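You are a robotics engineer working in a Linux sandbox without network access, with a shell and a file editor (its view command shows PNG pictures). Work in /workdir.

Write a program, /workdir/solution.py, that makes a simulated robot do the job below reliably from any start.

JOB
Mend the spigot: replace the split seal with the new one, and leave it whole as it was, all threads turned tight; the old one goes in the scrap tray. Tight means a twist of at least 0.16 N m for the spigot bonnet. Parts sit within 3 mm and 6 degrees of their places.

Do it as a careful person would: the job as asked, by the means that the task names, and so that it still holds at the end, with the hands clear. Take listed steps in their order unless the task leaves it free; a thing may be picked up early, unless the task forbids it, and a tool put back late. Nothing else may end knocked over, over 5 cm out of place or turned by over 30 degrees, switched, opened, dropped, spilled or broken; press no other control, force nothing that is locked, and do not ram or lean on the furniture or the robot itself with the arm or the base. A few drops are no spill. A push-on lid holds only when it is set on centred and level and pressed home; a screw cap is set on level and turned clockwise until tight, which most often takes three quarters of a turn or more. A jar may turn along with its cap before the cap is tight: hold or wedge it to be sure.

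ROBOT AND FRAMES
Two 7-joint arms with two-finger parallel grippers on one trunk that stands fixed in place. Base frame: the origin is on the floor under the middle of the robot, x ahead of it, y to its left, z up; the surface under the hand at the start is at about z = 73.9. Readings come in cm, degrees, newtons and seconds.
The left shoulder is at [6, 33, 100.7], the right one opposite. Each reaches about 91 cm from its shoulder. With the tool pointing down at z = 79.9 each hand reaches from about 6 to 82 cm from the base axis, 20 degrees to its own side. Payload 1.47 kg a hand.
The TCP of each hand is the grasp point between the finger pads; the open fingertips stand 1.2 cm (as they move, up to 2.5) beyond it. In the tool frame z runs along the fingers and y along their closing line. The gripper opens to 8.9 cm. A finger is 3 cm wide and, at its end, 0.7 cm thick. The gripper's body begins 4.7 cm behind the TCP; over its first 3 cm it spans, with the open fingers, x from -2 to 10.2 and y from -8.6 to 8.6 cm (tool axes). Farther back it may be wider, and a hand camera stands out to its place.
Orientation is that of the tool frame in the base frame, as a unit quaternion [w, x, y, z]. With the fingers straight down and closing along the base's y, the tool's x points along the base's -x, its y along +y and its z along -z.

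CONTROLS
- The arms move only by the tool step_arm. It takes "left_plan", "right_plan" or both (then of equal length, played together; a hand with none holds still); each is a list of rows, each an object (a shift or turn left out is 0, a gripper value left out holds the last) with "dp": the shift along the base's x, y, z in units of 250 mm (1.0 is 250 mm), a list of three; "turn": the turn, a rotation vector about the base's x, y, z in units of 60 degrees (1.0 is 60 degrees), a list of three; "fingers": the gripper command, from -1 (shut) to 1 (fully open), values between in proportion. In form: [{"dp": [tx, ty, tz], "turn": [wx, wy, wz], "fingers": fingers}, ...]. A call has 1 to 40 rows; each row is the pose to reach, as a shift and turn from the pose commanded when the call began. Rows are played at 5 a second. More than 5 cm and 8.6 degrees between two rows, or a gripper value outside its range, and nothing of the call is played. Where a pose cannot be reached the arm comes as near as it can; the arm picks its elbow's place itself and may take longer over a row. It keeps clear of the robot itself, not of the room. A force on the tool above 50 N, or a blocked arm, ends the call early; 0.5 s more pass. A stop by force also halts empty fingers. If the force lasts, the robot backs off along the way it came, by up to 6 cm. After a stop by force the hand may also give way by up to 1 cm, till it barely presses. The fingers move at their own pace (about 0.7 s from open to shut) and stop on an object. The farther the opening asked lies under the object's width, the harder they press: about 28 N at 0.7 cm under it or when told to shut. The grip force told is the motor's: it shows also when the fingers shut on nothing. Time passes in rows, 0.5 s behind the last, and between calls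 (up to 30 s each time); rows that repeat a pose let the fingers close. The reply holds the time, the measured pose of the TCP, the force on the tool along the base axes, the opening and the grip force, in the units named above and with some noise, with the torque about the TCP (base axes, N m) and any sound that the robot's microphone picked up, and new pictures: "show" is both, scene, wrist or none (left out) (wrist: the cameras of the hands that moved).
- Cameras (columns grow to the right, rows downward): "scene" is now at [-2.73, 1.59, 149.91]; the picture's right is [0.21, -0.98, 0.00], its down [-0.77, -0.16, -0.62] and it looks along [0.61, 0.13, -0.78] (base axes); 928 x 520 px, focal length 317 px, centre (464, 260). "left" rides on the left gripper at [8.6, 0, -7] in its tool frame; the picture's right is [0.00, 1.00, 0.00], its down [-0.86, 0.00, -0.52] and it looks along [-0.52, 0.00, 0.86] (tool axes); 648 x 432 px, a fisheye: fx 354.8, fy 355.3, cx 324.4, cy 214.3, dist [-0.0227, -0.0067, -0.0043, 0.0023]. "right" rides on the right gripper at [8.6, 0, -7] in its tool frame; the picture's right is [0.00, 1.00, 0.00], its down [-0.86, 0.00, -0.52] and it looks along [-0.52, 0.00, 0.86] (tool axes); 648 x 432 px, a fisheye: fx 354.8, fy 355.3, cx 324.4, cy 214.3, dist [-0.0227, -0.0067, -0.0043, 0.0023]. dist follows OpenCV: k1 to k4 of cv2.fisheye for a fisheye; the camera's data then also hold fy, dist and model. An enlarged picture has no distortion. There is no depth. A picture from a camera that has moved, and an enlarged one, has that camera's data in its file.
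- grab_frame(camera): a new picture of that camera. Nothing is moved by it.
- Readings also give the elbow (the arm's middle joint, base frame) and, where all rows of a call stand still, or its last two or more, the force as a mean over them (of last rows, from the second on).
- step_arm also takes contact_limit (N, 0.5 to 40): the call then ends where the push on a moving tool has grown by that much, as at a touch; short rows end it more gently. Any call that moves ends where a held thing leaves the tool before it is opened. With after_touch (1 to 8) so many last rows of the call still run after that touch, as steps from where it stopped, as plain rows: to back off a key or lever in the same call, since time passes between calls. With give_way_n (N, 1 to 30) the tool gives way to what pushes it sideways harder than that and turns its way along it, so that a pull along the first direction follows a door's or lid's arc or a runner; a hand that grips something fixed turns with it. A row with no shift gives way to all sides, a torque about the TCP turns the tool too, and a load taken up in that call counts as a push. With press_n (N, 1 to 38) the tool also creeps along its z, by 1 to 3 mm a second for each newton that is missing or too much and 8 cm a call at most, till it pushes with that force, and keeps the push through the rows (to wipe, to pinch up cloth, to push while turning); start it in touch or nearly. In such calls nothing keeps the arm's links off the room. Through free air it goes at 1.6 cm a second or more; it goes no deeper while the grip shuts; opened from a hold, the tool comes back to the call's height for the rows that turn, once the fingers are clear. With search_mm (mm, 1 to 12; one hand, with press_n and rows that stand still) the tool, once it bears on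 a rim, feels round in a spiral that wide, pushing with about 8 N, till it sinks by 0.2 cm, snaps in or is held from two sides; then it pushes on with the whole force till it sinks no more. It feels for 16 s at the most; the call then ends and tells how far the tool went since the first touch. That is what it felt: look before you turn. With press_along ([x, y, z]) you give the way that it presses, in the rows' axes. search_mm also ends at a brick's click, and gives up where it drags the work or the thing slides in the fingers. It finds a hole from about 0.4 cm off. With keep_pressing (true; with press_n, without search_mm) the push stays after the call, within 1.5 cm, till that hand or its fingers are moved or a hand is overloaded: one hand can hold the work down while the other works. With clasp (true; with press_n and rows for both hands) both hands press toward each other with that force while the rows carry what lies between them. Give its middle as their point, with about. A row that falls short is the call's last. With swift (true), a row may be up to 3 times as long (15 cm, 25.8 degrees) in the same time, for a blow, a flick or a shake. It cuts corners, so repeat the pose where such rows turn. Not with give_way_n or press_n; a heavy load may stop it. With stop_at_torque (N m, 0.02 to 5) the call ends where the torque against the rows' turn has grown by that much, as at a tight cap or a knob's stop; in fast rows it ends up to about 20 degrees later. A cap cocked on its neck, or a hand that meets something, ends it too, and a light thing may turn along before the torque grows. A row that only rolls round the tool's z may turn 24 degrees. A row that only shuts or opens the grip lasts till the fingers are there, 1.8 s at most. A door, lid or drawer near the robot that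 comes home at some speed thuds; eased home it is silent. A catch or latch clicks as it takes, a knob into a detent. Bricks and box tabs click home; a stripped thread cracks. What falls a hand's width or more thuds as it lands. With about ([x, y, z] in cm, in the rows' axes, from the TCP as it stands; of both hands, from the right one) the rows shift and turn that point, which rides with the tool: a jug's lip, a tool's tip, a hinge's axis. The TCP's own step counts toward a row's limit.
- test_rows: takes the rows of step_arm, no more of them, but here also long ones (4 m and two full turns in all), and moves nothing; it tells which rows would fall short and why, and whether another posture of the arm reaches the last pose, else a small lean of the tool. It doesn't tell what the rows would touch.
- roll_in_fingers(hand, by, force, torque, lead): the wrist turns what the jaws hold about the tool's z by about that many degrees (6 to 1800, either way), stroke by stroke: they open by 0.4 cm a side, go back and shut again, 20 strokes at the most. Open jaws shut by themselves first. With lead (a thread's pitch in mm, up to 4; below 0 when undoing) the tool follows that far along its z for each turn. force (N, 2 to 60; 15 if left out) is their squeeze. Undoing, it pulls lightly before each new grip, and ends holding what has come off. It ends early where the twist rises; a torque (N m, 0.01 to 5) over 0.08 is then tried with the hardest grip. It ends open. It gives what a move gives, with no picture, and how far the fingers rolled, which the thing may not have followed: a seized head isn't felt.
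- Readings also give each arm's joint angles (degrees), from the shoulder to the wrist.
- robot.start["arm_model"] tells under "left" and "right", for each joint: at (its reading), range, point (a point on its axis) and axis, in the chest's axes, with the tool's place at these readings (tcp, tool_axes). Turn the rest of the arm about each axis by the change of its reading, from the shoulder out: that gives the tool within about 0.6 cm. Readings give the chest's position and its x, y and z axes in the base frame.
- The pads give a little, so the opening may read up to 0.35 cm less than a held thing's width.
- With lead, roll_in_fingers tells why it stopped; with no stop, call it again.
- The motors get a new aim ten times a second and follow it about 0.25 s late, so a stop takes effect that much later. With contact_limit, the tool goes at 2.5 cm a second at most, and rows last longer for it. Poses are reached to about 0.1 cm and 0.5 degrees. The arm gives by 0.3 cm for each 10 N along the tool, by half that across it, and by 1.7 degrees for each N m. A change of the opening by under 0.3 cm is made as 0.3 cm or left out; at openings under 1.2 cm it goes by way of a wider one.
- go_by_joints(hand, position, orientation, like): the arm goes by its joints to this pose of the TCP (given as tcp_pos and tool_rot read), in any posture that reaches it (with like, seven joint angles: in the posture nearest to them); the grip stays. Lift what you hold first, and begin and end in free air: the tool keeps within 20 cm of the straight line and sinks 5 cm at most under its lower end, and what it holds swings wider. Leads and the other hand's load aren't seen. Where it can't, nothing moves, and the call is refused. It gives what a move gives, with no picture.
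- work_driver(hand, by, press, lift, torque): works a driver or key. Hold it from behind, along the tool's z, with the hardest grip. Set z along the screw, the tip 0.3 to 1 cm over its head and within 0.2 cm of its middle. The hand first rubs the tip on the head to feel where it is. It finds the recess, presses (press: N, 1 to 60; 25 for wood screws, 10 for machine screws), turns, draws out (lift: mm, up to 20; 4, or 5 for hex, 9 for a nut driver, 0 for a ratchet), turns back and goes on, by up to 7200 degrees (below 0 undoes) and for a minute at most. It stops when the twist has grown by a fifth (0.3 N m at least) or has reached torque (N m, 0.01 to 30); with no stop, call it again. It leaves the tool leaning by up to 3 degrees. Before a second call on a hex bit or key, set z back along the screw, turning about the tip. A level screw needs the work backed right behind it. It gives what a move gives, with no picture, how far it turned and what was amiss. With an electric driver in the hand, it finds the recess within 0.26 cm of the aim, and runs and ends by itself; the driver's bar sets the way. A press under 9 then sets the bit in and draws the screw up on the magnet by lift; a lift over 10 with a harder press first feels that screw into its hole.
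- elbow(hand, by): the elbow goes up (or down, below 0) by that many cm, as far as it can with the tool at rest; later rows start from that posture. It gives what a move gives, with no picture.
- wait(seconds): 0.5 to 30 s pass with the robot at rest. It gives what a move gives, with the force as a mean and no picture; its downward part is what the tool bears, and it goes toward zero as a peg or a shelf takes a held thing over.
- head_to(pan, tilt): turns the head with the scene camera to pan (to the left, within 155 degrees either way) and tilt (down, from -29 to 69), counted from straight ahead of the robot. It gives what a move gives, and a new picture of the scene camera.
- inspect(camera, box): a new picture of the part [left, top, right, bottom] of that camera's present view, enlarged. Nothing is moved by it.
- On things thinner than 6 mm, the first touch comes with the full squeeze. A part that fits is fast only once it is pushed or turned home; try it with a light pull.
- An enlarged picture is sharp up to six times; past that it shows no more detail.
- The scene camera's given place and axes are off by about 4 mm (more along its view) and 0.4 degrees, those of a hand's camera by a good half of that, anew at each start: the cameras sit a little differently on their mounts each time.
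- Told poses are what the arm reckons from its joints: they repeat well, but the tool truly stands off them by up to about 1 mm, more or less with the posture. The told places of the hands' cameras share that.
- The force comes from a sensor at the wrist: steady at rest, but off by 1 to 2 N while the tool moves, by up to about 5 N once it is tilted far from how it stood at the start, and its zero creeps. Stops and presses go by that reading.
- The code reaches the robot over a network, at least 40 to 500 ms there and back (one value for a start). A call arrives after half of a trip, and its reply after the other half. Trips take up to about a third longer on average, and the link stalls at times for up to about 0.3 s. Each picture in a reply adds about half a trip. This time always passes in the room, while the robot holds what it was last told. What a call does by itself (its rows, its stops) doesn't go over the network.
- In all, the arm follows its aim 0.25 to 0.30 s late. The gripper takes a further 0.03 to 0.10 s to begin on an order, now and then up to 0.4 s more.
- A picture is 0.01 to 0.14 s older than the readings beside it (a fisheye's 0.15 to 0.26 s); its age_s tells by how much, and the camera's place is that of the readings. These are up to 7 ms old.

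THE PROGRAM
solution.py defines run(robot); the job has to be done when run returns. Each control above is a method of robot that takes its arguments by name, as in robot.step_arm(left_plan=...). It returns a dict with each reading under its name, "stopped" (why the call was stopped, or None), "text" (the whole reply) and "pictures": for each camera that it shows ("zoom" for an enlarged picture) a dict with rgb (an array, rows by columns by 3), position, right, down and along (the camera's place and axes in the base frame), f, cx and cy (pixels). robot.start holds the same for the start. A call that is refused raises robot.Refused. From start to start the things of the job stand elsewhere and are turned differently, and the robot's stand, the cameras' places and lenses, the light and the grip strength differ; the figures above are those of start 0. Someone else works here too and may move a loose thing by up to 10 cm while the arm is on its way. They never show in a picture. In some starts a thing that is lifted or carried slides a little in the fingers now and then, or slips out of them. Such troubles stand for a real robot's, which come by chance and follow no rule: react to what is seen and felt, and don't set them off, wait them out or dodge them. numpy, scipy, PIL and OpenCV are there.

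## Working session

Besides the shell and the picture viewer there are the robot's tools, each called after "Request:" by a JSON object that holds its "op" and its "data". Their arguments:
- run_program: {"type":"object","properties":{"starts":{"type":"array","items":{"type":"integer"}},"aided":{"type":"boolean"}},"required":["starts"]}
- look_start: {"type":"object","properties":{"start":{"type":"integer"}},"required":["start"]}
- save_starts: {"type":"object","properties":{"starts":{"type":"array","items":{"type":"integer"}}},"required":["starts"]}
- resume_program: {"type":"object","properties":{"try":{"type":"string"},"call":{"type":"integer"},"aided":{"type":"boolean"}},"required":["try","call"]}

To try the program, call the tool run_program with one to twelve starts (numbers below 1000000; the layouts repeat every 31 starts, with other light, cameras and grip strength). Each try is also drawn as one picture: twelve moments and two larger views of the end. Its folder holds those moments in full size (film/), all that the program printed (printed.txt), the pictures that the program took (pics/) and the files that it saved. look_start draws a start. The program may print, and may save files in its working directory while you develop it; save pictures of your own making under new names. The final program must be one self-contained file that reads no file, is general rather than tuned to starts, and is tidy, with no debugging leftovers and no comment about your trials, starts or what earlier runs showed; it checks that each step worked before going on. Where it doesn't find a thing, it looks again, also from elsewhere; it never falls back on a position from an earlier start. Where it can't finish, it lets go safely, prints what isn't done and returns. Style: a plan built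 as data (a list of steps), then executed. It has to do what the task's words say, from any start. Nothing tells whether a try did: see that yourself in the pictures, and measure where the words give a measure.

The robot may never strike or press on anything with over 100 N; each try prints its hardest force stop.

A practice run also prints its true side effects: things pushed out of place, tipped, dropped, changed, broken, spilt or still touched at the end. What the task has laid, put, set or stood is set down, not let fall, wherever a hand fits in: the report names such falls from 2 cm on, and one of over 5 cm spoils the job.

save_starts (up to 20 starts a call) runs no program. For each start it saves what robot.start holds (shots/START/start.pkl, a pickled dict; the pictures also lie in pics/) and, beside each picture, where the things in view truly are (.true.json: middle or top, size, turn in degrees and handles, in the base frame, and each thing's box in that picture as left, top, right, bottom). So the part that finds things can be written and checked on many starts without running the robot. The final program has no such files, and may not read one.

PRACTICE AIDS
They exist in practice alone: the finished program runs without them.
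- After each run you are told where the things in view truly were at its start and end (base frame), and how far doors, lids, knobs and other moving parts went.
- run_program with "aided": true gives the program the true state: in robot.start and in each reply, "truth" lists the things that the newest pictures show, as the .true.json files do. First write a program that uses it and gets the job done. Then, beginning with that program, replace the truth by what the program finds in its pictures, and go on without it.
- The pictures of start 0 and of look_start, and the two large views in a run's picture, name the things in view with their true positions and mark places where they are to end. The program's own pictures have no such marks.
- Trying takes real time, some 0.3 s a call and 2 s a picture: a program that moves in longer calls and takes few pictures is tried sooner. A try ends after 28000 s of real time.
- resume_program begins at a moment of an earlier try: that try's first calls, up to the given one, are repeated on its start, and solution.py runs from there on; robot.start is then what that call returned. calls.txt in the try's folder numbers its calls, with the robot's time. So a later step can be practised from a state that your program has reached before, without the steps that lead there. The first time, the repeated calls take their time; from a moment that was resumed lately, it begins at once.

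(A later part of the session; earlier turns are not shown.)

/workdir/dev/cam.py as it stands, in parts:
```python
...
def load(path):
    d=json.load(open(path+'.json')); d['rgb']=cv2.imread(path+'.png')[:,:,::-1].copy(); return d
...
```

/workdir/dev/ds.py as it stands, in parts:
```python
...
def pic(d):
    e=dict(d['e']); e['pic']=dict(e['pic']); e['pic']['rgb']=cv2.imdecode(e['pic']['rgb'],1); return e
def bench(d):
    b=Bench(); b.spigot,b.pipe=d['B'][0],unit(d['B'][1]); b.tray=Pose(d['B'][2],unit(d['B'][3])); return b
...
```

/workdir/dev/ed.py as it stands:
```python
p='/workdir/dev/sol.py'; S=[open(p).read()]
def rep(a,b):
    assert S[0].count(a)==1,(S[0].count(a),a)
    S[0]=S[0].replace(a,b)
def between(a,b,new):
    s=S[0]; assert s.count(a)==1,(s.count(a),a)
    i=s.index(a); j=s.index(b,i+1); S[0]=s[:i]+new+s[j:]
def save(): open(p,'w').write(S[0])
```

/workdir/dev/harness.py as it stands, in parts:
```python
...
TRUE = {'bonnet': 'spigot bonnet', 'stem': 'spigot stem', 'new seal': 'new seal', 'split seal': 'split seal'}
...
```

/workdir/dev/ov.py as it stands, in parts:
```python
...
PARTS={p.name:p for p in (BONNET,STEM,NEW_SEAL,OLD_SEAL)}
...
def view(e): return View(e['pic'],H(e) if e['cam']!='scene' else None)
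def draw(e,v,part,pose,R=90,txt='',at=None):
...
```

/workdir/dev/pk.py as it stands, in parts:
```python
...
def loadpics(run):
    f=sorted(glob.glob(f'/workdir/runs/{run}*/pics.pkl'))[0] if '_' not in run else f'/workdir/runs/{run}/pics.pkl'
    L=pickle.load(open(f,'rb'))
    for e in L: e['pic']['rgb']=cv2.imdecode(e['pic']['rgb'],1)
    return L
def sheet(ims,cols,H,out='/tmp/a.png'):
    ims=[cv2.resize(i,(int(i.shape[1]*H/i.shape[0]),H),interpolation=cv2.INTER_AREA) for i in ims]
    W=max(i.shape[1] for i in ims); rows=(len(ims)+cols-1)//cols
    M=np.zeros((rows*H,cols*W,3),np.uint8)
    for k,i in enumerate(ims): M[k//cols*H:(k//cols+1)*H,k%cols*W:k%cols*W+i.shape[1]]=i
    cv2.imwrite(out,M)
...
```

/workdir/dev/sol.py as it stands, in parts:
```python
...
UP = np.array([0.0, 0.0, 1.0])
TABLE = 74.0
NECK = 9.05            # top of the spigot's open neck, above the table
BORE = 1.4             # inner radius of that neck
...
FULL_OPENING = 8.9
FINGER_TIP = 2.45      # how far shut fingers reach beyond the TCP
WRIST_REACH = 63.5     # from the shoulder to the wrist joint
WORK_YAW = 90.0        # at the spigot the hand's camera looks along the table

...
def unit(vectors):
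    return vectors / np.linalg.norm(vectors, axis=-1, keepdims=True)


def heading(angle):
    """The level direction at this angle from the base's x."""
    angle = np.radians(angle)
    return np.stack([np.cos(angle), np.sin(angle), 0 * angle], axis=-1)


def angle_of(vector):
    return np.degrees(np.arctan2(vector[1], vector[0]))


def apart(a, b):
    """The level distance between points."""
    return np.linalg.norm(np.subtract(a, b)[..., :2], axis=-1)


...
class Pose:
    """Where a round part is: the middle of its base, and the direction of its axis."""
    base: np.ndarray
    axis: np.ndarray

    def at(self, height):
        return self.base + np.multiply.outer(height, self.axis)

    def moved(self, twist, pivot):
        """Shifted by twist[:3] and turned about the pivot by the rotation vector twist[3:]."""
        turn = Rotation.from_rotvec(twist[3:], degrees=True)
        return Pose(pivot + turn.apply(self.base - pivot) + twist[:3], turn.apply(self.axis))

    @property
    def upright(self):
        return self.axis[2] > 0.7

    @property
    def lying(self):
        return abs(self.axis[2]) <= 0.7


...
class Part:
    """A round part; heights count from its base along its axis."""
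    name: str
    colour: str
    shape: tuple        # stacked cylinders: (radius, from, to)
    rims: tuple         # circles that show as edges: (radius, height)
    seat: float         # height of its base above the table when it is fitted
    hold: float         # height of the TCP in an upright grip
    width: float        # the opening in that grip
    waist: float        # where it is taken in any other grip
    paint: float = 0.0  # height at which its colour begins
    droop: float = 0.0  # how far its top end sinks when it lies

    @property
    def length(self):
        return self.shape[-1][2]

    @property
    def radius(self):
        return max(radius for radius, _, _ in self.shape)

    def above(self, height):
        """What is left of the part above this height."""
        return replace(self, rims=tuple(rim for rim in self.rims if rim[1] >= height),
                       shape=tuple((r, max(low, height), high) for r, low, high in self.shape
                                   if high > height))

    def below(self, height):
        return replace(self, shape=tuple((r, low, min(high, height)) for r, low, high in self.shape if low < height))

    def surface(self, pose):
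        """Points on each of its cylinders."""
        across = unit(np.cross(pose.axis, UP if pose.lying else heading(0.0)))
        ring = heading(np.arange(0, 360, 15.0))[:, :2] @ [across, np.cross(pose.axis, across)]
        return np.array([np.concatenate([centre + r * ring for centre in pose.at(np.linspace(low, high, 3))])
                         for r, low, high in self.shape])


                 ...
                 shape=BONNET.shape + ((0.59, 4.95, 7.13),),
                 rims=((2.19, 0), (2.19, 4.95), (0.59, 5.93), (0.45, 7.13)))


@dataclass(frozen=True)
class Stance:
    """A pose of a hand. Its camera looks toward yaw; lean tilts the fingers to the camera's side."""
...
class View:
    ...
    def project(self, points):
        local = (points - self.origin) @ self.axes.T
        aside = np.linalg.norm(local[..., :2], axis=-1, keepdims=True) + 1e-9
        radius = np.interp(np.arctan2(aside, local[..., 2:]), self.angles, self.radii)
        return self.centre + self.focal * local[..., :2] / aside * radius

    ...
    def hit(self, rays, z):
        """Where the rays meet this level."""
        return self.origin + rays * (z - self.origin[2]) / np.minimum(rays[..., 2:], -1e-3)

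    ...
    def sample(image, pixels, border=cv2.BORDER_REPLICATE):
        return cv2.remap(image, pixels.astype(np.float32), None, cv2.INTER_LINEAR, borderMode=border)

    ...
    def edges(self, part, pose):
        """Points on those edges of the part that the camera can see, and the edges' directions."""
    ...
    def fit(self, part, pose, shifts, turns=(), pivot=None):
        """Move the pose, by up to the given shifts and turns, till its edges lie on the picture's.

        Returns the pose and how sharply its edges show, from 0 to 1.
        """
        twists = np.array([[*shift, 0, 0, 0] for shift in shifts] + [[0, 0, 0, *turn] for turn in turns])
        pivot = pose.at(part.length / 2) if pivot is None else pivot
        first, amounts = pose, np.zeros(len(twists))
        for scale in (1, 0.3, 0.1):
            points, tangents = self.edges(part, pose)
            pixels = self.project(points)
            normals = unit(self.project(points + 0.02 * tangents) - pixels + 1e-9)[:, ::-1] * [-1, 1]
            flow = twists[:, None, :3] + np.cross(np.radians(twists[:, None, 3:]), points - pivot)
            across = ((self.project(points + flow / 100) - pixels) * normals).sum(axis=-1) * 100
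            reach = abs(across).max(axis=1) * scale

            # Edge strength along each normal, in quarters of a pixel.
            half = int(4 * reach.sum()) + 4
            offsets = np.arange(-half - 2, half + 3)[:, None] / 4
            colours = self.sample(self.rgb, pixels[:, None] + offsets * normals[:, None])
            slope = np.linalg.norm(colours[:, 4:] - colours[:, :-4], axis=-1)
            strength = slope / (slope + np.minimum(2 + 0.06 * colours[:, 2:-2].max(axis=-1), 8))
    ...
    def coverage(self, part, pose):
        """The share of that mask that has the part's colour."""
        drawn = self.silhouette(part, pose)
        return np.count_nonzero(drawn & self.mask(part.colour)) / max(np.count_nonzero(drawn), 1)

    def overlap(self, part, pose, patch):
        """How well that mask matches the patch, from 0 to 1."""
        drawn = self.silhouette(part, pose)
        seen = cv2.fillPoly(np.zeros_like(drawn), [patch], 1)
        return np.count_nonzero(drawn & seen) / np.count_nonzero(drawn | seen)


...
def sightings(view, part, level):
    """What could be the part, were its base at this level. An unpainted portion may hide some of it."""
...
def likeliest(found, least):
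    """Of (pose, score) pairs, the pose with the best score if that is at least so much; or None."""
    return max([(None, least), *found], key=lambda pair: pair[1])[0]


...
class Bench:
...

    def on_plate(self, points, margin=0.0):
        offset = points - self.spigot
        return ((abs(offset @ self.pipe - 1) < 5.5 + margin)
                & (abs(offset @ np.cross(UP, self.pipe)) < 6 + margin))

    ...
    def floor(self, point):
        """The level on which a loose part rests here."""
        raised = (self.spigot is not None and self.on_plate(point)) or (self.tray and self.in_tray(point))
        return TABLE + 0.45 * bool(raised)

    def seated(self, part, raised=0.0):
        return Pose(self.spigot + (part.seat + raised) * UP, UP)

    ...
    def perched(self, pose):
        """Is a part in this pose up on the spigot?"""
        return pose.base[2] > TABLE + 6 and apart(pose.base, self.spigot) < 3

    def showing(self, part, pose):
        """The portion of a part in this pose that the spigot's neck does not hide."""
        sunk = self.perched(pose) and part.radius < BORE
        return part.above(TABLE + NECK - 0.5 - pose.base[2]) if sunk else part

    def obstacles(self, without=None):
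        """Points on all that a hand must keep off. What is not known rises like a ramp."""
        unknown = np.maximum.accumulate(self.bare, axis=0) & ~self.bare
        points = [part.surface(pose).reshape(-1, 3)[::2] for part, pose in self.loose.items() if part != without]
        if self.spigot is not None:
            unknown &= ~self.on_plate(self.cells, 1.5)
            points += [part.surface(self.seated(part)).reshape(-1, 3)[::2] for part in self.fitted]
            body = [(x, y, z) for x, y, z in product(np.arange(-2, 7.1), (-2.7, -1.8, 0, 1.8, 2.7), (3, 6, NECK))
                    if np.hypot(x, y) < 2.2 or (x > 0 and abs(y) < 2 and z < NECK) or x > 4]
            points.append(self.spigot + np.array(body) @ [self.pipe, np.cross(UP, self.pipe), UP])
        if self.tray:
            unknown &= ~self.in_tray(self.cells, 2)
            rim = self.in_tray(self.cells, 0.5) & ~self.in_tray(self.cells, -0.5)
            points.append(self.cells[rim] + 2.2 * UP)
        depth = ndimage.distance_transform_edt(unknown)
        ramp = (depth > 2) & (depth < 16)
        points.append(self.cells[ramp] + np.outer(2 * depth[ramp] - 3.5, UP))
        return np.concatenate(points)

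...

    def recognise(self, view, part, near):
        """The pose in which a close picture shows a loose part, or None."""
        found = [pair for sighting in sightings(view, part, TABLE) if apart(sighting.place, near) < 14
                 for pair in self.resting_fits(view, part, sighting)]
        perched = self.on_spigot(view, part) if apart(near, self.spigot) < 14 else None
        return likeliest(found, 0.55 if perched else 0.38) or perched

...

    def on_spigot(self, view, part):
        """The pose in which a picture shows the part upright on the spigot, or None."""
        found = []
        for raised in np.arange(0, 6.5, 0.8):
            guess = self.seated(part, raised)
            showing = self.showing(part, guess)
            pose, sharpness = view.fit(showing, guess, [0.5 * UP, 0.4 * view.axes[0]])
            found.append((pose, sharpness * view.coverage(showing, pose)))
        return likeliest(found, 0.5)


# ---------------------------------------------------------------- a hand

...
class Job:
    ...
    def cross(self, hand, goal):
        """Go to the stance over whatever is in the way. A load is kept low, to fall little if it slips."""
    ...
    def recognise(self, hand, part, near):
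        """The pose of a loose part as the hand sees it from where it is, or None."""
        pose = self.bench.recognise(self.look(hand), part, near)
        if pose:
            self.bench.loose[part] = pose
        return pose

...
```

View /tmp/a.png

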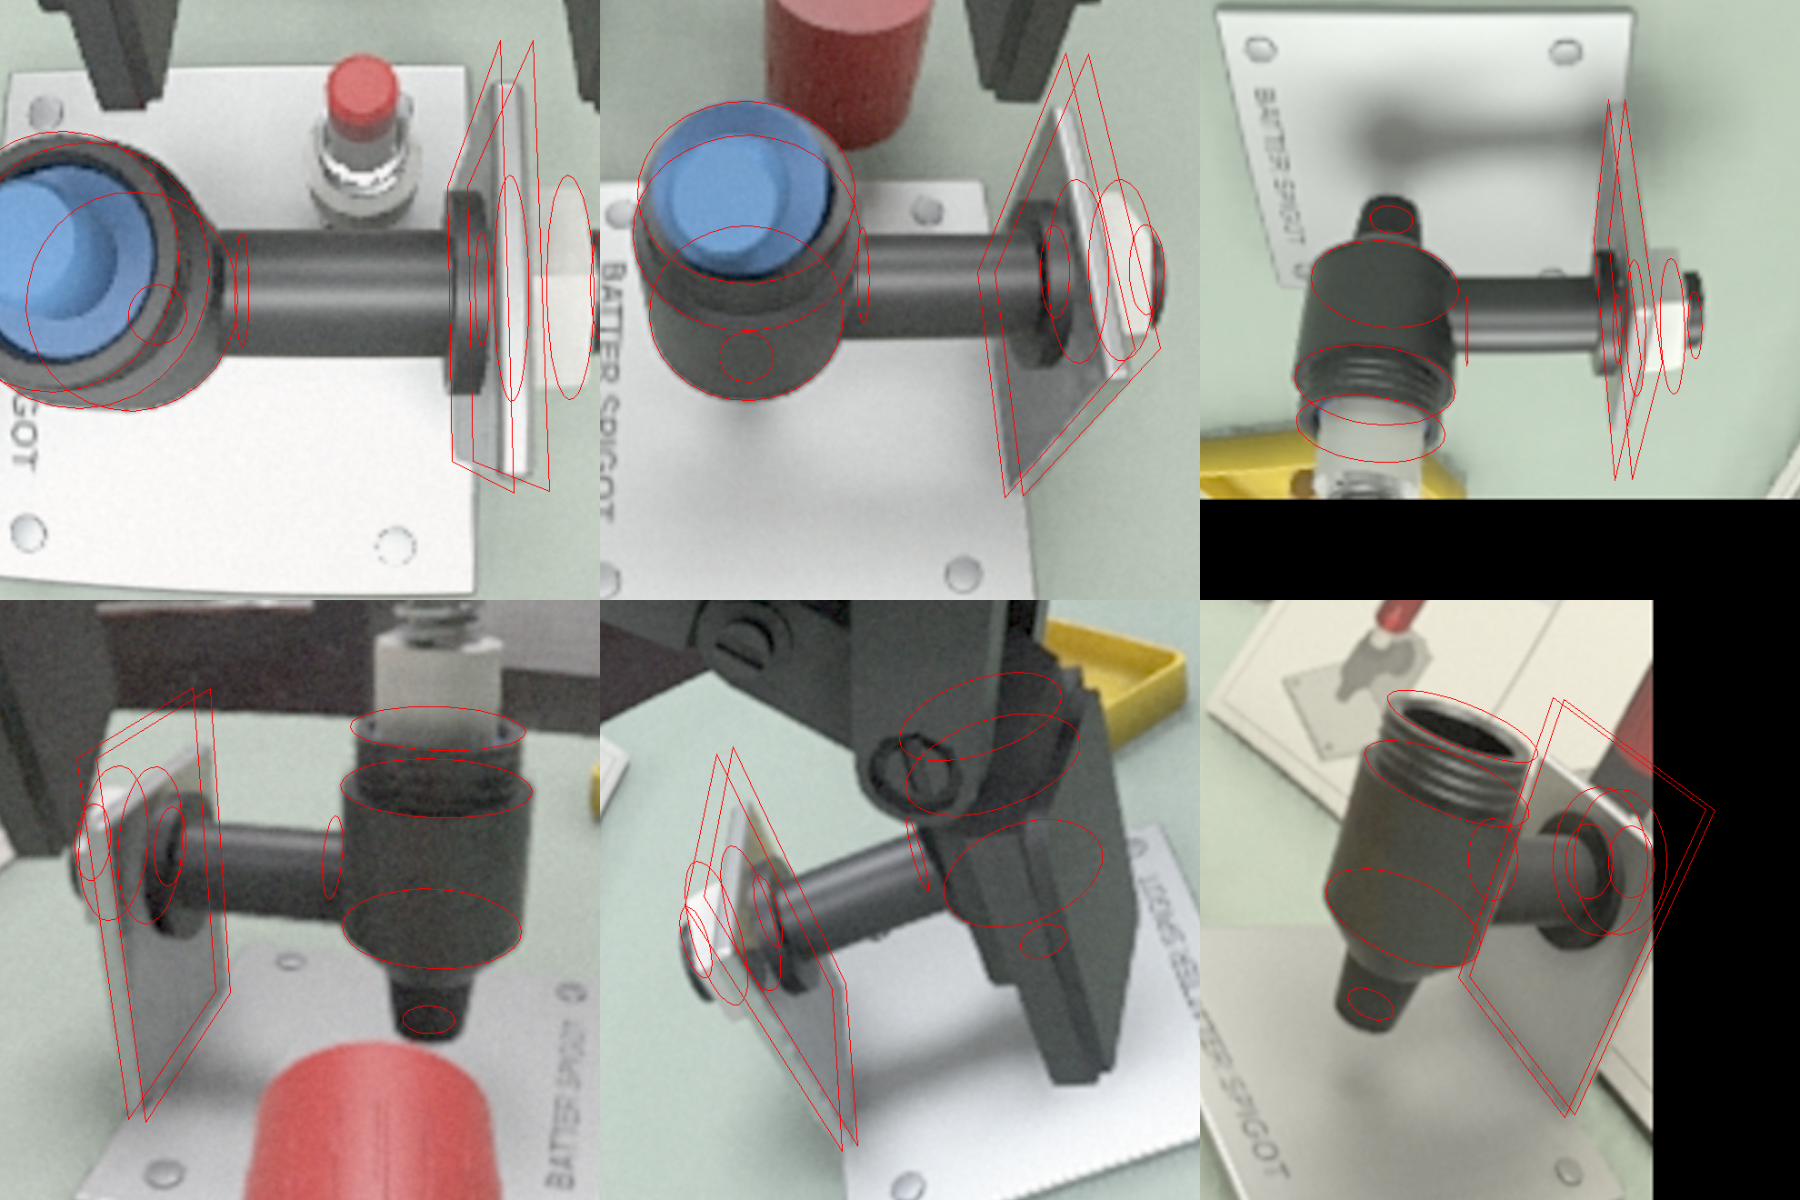

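```bash
cd /workdir/dev; cat > t10.py <<'X'
from ov import *
import glob
for d in sorted(glob.glob('/workdir/runs/020_start*')+glob.glob('/workdir/runs/019_start*')+glob.glob('/workdir/runs/017_start*')):
    P=[e for e in loadpics(d.split('/')[-1]) if e['tag']=='measure'][1:]
    sp=P[-1]['spigot']; around=heading(np.arange(0,360,3.0)); L=[]
    for e in P:
        v=view(e); ring=sp+5.6*UP+np.array([3.2,4.0,4.8])[:,None,None]*around
        L.append(v.sample(v.light,v.project(ring)).mean(axis=0))
    L=np.array(L); m=L.max(axis=0); out=[]
    out.append(angle_of((m.max()-m)**4@around))
    out.append(angle_of((m<(m.min()+np.median(m))/2)@around))
    m=np.sort(L,axis=0)[-2]; out.append(angle_of((m<(m.min()+np.median(m))/2)@around))
    m=np.median(L,axis=0); out.append(angle_of((m<(m.min()+np.median(m))/2)@around))
    print(d[-11:],len(P),np.array(out))
X
python t10.py
```

```text
017_start11 5 [4.37 3.   1.5  4.51]
017_start12 5 [ 4.65  3.    2.89 10.05]
017_start13 5 [ 4.87  1.5  -0.3  11.19]
017_start14 5 [ 2.28  1.5  -0.    5.09]
017_start15 5 [-2.6  -1.67 -1.67 -1.5 ]
/017_start6 5 [-2.95 -1.5  -3.    1.88]
/017_start7 5 [9.49 6.   2.57 9.5 ]
/017_start9 5 [13.33 18.28  2.62 13.13]
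019_start19 5 [-2.82 -6.   -6.   -3.  ]
019_start22 5 [5.   1.5  3.38 8.8 ]
019_start23 5 [ 3.19 -0.   -0.    8.47]
020_start13 5 [ 5.07  1.5  -0.3  -0.  ]
020_start24 5 [ 0.93  3.    1.5  -0.  ]
020_start25 5 [ 5.24 -0.   -6.3  12.92]
020_start26 5 [ 1.38  1.33  7.19 14.29]
020_start27 5 [-4.78 -6.   -4.5  -4.5 ]
020_start28 5 [12.13  7.5   4.33 16.53]
020_start29 5 [4.61 1.5  3.3  5.72]
020_start30 5 [ 4.25  3.    1.64 13.47]
```

```bash
cd /workdir/dev; cat > t10.py <<'X'
from ov import *
import glob,time
PIPE=Part('pipe','black',shape=((1.0,2.0,5.4),(1.6,5.4,6.0)),rims=((1.6,5.4),(1.6,6.0)),seat=5.6,hold=0,width=0,waist=0)
for d in sorted(glob.glob('/workdir/runs/020_start*')+glob.glob('/workdir/runs/019_start*')+glob.glob('/workdir/runs/017_start*')):
    P=[e for e in loadpics(d.split('/')[-1]) if e['tag']=='measure'][1:]
    sp=P[-1]['spigot']; V=[view(e) for e in P]; t=time.time()
    root=sp+PIPE.seat*UP
    F=[[v.fit(PIPE,Pose(root,heading(a)),[],[12*UP],root) for v in V] for a in np.arange(7,360,15.0)]
    S=[np.mean([s for _,s in f]) for f in F]; k=np.argsort(S)[::-1]; f=F[k[0]]
    print(d[-11:],np.array(S)[k[:4]],7+15*k[:4],np.array([angle_of(p.axis) for p,_ in f]),np.array([s for _,s in f]),'%.1f'%angle_of(np.median([p.axis for p,_ in f],axis=0)),'%.1fs'%(time.time()-t))
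X
python t10.py
```

```text
017_start11 [0.64 0.64 0.43 0.42] [  7 352 337  22] [-0.76  1.48  1.24 -0.48  1.24] [0.32 0.79 0.66 0.72 0.72] 1.2 0.5s
017_start12 [0.54 0.54 0.41 0.4 ] [352   7 337  22] [-1.32  0.79  4.96  2.43 -1.14] [0.42 0.44 0.56 0.69 0.58] 0.8 0.5s
017_start13 [0.66 0.64 0.43 0.39] [352   7  22 337] [-15.     0.28   0.81  -0.     0.19] [0.34 0.75 0.78 0.71 0.71] 0.2 0.5s
017_start14 [0.68 0.67 0.42 0.41] [  7 352  22 337] [-0.52  0.2   0.76  0.72 -0.1 ] [0.45 0.77 0.74 0.72 0.71] 0.2 0.5s
017_start15 [0.68 0.68 0.43 0.41] [  7 352  22 337] [-1.48 -0.52 -2.67 -2.76 -0.85] [0.44 0.82 0.74 0.7  0.72] -1.5 0.5s
/017_start6 [0.6  0.59 0.44 0.35] [352   7  22 337] [-1.08 -2.9  -2.7   0.49 -2.86] [0.44 0.71 0.55 0.62 0.7 ] -2.7 0.5s
/017_start7 [0.5  0.5  0.39 0.37] [352   7  22  37] [-2.07  2.72  8.32  4.24 -0.15] [0.31 0.49 0.58 0.65 0.47] 2.7 0.5s
/017_start9 [0.51 0.5  0.4  0.38] [  7 352 337  37] [-0.48  2.24  7.34  3.52 -0.47] [0.34 0.46 0.6  0.6  0.58] 2.2 0.5s
019_start19 [0.55 0.55 0.43 0.39] [  7 352  22 337] [-1.   -4.24 -6.92 -2.28 -4.76] [0.35 0.77 0.55 0.53 0.58] -4.2 0.5s
019_start22 [0.49 0.49 0.39 0.36] [  7 352  22 337] [-2.16 -2.    2.23  4.52 -1.47] [0.38 0.45 0.47 0.61 0.54] -1.5 0.5s
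019_start23 [0.64 0.63 0.41 0.39] [352   7  22 337] [-3.64 -1.   -0.18  0.24  0.33] [0.27 0.77 0.77 0.69 0.68] -0.2 0.5s
020_start13 [0.66 0.66 0.43 0.43] [352   7  22 337] [-5.76  0.24  0.81 -0.    0.19] [0.32 0.77 0.78 0.72 0.73] 0.2 0.5s
020_start24 [0.63 0.61 0.46 0.43] [352   7 337  22] [-0.95  2.32  1.71 -2.17  2.29] [0.45 0.75 0.68 0.56 0.69] 1.7 0.5s
020_start25 [0.46 0.46 0.37 0.36] [352   7  22 337] [-0.93 -3.52  0.51  4.96 -5.05] [0.45 0.47 0.44 0.46 0.5 ] -0.9 0.5s
020_start26 [0.66 0.65 0.43 0.42] [352   7  22 337] [-1.32  0.31  1.67  0.97  0.95] [0.46 0.78 0.72 0.67 0.68] 0.9 0.5s
020_start27 [0.6  0.59 0.43 0.37] [  7 352  22 337] [-1.8  -4.   -6.68 -2.24 -3.29] [0.44 0.78 0.57 0.53 0.66] -3.3 0.5s
020_start28 [0.55 0.55 0.43 0.4 ] [  7 352  22 337] [-0.28  6.24  7.86  2.48  3.19] [0.43 0.57 0.63 0.6  0.52] 3.2 0.5s
020_start29 [0.65 0.65 0.4  0.37] [352   7  22 337] [-0.64 -0.24  1.67  1.1   0.43] [0.44 0.69 0.71 0.72 0.68] 0.4 0.5s
020_start30 [0.52 0.52 0.4  0.38] [352   7  22 337] [-1.19 -0.38  3.32  2.43 -0.29] [0.41 0.49 0.54 0.6  0.58] -0.3 0.5s
```

```bash
cd /workdir/dev; cp sol.py sol_v3.py; cat > e3.py <<'X'
from ed import *
# parts
between("    name: str\n    colour: str\n    shape","    @property\n    def length",'''    name: str
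    colour: str
    shape: tuple        # stacked cylinders: (radius, from, to)
    rims: tuple = ()    # circles that show as edges: (radius, height)
    seat: float = 0.0   # height of its base above the table when it is fitted
    hold: float = 0.0   # height of the TCP in an upright grip
    width: float = 0.0  # the opening in that grip
    waist: float = 0.0  # where it is taken in any other grip
    paint: float = 0.0  # height at which its colour begins
    droop: float = 0.0  # how far its top end sinks when it lies

''')
rep('''    def surface(self, pose):''','''    def surface(self, pose, rings=3):''')
rep("pose.at(np.linspace(low, high, 3))])","pose.at(np.linspace(low, high, rings))])")
rep('''                 rims=((2.19, 0), (2.19, 4.95), (0.59, 5.93), (0.45, 7.13)))
''','''                 rims=((2.19, 0), (2.19, 4.95), (0.59, 5.93), (0.45, 7.13)))
BODY = Part('body of the spigot', 'black', shape=((0.8, 2, 3.8), (1.95, 3.8, NECK)))
PIPE = Part('pipe with its flange and nut', 'black', shape=((1, 2, 5.4), (1.7, 5.4, 7.5), (1, 7.5, 8.2)), seat=5.6)
BRACKET = np.array(list(product([6.2], np.linspace(-3, 3, 9), np.linspace(1, 7.9, 9))))
''')
rep('''def angle_of(vector):''','''def tilted(tilts, step):
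    """Directions that lean from the vertical by these angles, to all sides."""
    return [np.sin(tilt) * heading(turn) + np.cos(tilt) * UP
            for tilt, turn in product(np.radians(tilts), np.arange(0.0, 360, step))]


def angle_of(vector):''')
rep('''FINGER_TIP = 2.45      # how far shut fingers reach beyond the TCP
''','''FINGER_TIP = 2.45      # how far shut fingers reach beyond the TCP
PINCH = 1.7            # how far beyond the TCP they pinch a standing part
''')
# bench
rep('''    def on_plate(self, points, margin=0.0):''','''    def find_pipe(self, views):
        """The direction in which the pipe leaves the spigot."""
        root, near_side = self.spigot + PIPE.seat * UP, replace(PIPE.below(6), rims=((1.6, 5.4), (1.6, 6)))
        fits = max(([view.fit(near_side, Pose(root, axis), [], [12 * UP], root) for view in views]
                    for axis in tilted([90], 15)), key=lambda fits: sum(sharpness for _, sharpness in fits))
        return unit(np.median([pose.axis for pose, _ in fits], axis=0))

    def on_plate(self, points, margin=0.0):''')
between("        points = [part.surface(pose).reshape(-1, 3)[::2] for part, pose in self.loose.items()","        if self.tray:\n            unknown",'''        things, points = [(part, pose) for part, pose in self.loose.items() if part != without], []
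        if self.spigot is not None:
            unknown &= ~self.on_plate(self.cells, 1.5)
            things += [(part, self.seated(part)) for part in (BODY, *self.fitted)]
            things.append((PIPE, replace(self.seated(PIPE), axis=self.pipe)))
            points.append(self.spigot + BRACKET @ [self.pipe, np.cross(UP, self.pipe), UP])
        points += [part.surface(pose, rings=5).reshape(-1, 3)[::2] for part, pose in things]
''')
rep("np.outer(2 * depth[ramp] - 3.5, UP)","np.outer(2 * depth[ramp] - 4, UP)")
between("    def recognise(self, view, part, near):","    def on_spigot(",'''    def recognise(self, view, part, last):
        """The pose in which a close picture shows a loose part that was last taken to be in this one; or None."""
        on_floor = [sighting for sighting in sightings(view, part, TABLE) if apart(sighting.place, last.base) < 14]
        found = [pair for sighting in on_floor for axis in (UP, -UP, *tilted([90 + part.droop], 15))
                 for pair in self.resting_fit(view, part, sighting, axis)]
        on_neck = []
        if apart(last.base, self.spigot) < 14:
            found += self.fits_on_spigot(view, part)
            on_neck = [sighting for sighting in sightings(view, part, TABLE + NECK)
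                       if apart(sighting.place, self.spigot) < part.length]
        if not likeliest(found, 0.6):
            found += [(pose, score - 0.07) for sighting in on_floor + on_neck
                      for axis in tilted([18, 36, 54, 72, 112], 30)
                      for pose, score in self.resting_fit(view, part, sighting, axis)]
        # Seen from its side, the bonnet looks alike both ways round.
        return likeliest([(pose, score + 0.02 * pose.axis @ last.axis * last.lying) for pose, score in found], 0.38)

    def resting_fit(self, view, part, sighting, axis):
        """The pose and score of a part that rests, with about this axis, where it is sighted."""
        middle, ray = (part.paint + part.length) / 2, sighting.ray
        if sighting.place[2] > TABLE:
            level = ray * [1, 1, 0]
            centre = view.origin + ray * ((self.spigot + middle * axis - view.origin) @ level) / (level @ level + 1e-3)
        else:
            lift = -part.surface(Pose(-middle * axis, axis))[..., 2].min()
            centre = view.hit(ray, self.floor(view.hit(ray, TABLE + lift)) + lift)
        guess = Pose(centre - middle * axis, axis)
        showing = self.showing(part, guess)
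        pose, sharpness = view.fit(showing, guess, 0.5 * np.eye(3)[:2], [12 * UP] if abs(axis[2]) < 1 else [], centre)
        yield pose, sharpness * view.overlap(showing, pose, sighting.patch)

''')
between("    def on_spigot(self, view, part):","# ---------------------------------------------------------------- a hand",'''    def fits_on_spigot(self, view, part):
        """Poses, with their scores, of a part that stands upright on the spigot."""
        for raised in np.arange(0, 6.5, 0.8):
            guess = self.seated(part, raised)
            showing = self.showing(part, guess)
            pose, sharpness = view.fit(showing, guess, [0.5 * UP, 0.4 * view.axes[0]])
            yield pose, sharpness * view.coverage(showing, pose)

    def on_spigot(self, view, part):
        return likeliest(self.fits_on_spigot(view, part), 0.5)


''')
save()
X
python e3.py; cat > t11.py <<'X'
from ds import *
import sol,time
D=pickle.load(open('/tmp/ds.pkl','rb')); S=[]
def lk(found,least):
    found=list(found); S.append(sorted(found,key=lambda p:-p[1])); return max([(None, least), *found], key=lambda pair: pair[1])[0]
sol.likeliest=lk; ims=[]
for d in D:
    if d['kind']=='recognise' and (d['run'],d['n']) in [('020_start29',n) for n in (130,134,137,153)]+[('018_start16',n) for n in (133,141,143,147)]:
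        e=pic(d); v=view(e); b=bench(d); part=PARTS[d['part']]; t=time.time()
        r=b.recognise(v,part,Pose(e['pos'],UP)); F=S[-1]; T=[x for x in e['truth'] or [] if x['name']==TRUE[part.name]]
        p=F[0][0]; print(d['run'],d['n'],'%.2f / %.2f'%(F[0][1],S[-2][0][1]),p.at(part.length/2),p.axis,'tilt %.0f'%np.degrees(np.arccos(p.axis[2])),[(x['centre'],x['tilt']) for x in T],'%.1fs'%(time.time()-t))
        ims.append(draw(e,v,b.showing(part,p),p,80,'%.2f'%F[0][1]))
sheet(ims,4,400)
X
python t11.py
```

```text
018_start16 133 0.55 / 0.49 [56.16  6.17 76.41] [-0.33 -0.74  0.59] tilt 54 [([56.2, 6.2, 76.3], 58)] 0.9s
018_start16 141 0.53 / 0.40 [56.13  6.08 76.41] [-0.29 -0.76  0.59] tilt 54 [([56.2, 6.2, 76.3], 58)] 1.1s
018_start16 143 0.53 / 0.40 [56.13  6.08 76.41] [-0.29 -0.75  0.59] tilt 54 [([56.2, 6.2, 76.3], 58)] 1.0s
018_start16 147 0.54 / 0.48 [56.17  6.17 76.41] [-0.32 -0.74  0.59] tilt 54 [([56.2, 6.2, 76.3], 58)] 1.1s
020_start29 130 0.59 / 0.43 [59.95  9.09 84.46] [-0.15 -0.57  0.81] tilt 36 [([59.9, 9.4, 83.9], 40)] 1.7s
020_start29 134 0.42 / 0.30 [59.96  9.38 84.13] [-0.13 -0.57  0.81] tilt 36 [([59.9, 9.4, 83.9], 40)] 2.5s
020_start29 137 0.48 / 0.39 [59.93  8.89 85.44] [-0.05 -0.59  0.81] tilt 36 [([59.9, 9.4, 83.9], 40)] 1.7sTraceback (most recent call last):
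  File "/workdir/dev/t11.py", line 10, in <module>
    r=b.recognise(v,part,Pose(e['pos'],UP)); F=S[-1]; T=[x for x in e['truth'] or [] if x['name']==TRUE[part.name]]
  File "/workdir/dev/sol.py", line 510, in recognise
    for pose, score in self.resting_fit(view, part, sighting, axis)]
                       ~~~~~~~~~~~~~~~~^^^^^^^^^^^^^^^^^^^^^^^^^^^^
  File "/workdir/dev/sol.py", line 525, in resting_fit
    pose, sharpness = view.fit(showing, guess, 0.5 * np.eye(3)[:2], [12 * UP] if abs(axis[2]) < 1 else [], centre)
                      ~~~~~~~~^^^^^^^^^^^^^^^^^^^^^^^^^^^^^^^^^^^^^^^^^^^^^^^^^^^^^^^^^^^^^^^^^^^^^^^^^^^^^^^^^^^^
  File "/workdir/dev/sol.py", line 305, in fit
    reach = abs(across).max(axis=1) * scale
            ~~~~~~~~~~~~~~~^^^^^^^^
    return umr_maximum(a, axis, None, out, keepdims, initial, where)
ValueError: zero-size array to reduction operation maximum which has no identity
```

```bash
cd /workdir/dev; cat > e4.py <<'X'
from ed import *
rep('''            points, tangents = self.edges(part, pose)
            pixels = self.project(points)
''','''            points, tangents = self.edges(part, pose)
            if len(points) < 10:
                return pose, 0.0
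            pixels = self.project(points)
''')
between("    def recognise(self, view, part, last):","    def fits_on_spigot(",'''    def recognise(self, view, part, last):
        """The pose in which a close picture shows a loose part, given the last that was known; or None."""
        on_floor = [seen for seen in sightings(view, part, TABLE) if apart(seen.place, last.base) < 14]
        found = [self.resting_fit(view, part, seen, axis)
                 for seen, axis in product(on_floor, (UP, -UP, *tilted([90 + part.droop], 15)))]
        on_neck = []
        if apart(last.base, self.spigot) < 14:
            found += self.fits_on_spigot(view, part)
            on_neck = [seen for seen in sightings(view, part, TABLE + NECK)
                       if apart(seen.place, self.spigot) < part.length]
        if not likeliest(found, 0.6):
            propped = (self.resting_fit(view, part, seen, axis)
                       for seen, axis in product(on_floor + on_neck, tilted([18, 36, 54, 72, 100], 30)))
            found += [(pose, score - 0.07) for pose, score in propped]
        if last.lying:  # from its side, the bonnet looks alike both ways round
            found = [(pose, score + 0.02 * pose.axis @ last.axis) for pose, score in found]
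        return likeliest(found, 0.38)

    def resting_fit(self, view, part, sighting, axis):
        """The pose and score of a part that rests where it is sighted, with about this axis."""
        middle, ray, shifts = (part.paint + part.length) / 2, sighting.ray, list(0.5 * np.eye(3)[:2])
        if sighting.place[2] > TABLE:
            level = ray * [1, 1, 0]
            depth = (self.spigot + middle * axis - view.origin) @ level / (level @ level + 1e-3)
            centre, shifts = view.origin + depth * ray, [*shifts, 2 * ray]
        else:
            lift = -part.surface(Pose(-middle * axis, axis))[..., 2].min()
            centre = view.hit(ray, self.floor(view.hit(ray, TABLE + lift)) + lift)
        guess = Pose(centre - middle * axis, axis)
        showing = self.showing(part, guess)
        pose, sharpness = view.fit(showing, guess, shifts, [12 * UP] if abs(axis[2]) < 1 else [], centre)
        return pose, sharpness * view.overlap(showing, pose, sighting.patch)

''')
rep('''        sunk = self.perched(pose) and part.radius < BORE
        return part.above(TABLE + NECK - 0.5 - pose.base[2]) if sunk else part
''','''        sunk = self.perched(pose) and part.radius < BORE
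        return part.above(min(TABLE + NECK - 0.5 - pose.base[2], part.length - 1)) if sunk else part
''')
save()
X
python e4.py; python t11.py
```

```text
018_start16 133 0.55 / 0.49 [56.16  6.17 76.41] [-0.33 -0.74  0.59] tilt 54 [([56.2, 6.2, 76.3], 58)] 1.0s
018_start16 141 0.53 / 0.40 [56.13  6.08 76.41] [-0.29 -0.76  0.59] tilt 54 [([56.2, 6.2, 76.3], 58)] 1.1s
018_start16 143 0.53 / 0.40 [56.13  6.08 76.41] [-0.29 -0.75  0.59] tilt 54 [([56.2, 6.2, 76.3], 58)] 1.1s
018_start16 147 0.54 / 0.48 [56.17  6.17 76.41] [-0.32 -0.74  0.59] tilt 54 [([56.2, 6.2, 76.3], 58)] 1.2s
020_start29 130 0.62 / 0.43 [59.96  9.28 84.2 ] [-0.13 -0.57  0.81] tilt 36 [([59.9, 9.4, 83.9], 40)] 4.6s
020_start29 134 0.50 / 0.30 [59.89  9.42 84.09] [-0.08 -0.58  0.81] tilt 36 [([59.9, 9.4, 83.9], 40)] 18.5s
020_start29 137 0.50 / 0.39 [59.99  9.26 84.36] [-0.13 -0.57  0.81] tilt 36 [([59.9, 9.4, 83.9], 40)] 4.0s
020_start29 153 0.36 / 0.29 [60.01  9.52 85.29] [-0.03 -0.59  0.81] tilt 36 [([59.9, 9.4, 83.9], 40)] 15.1s
```

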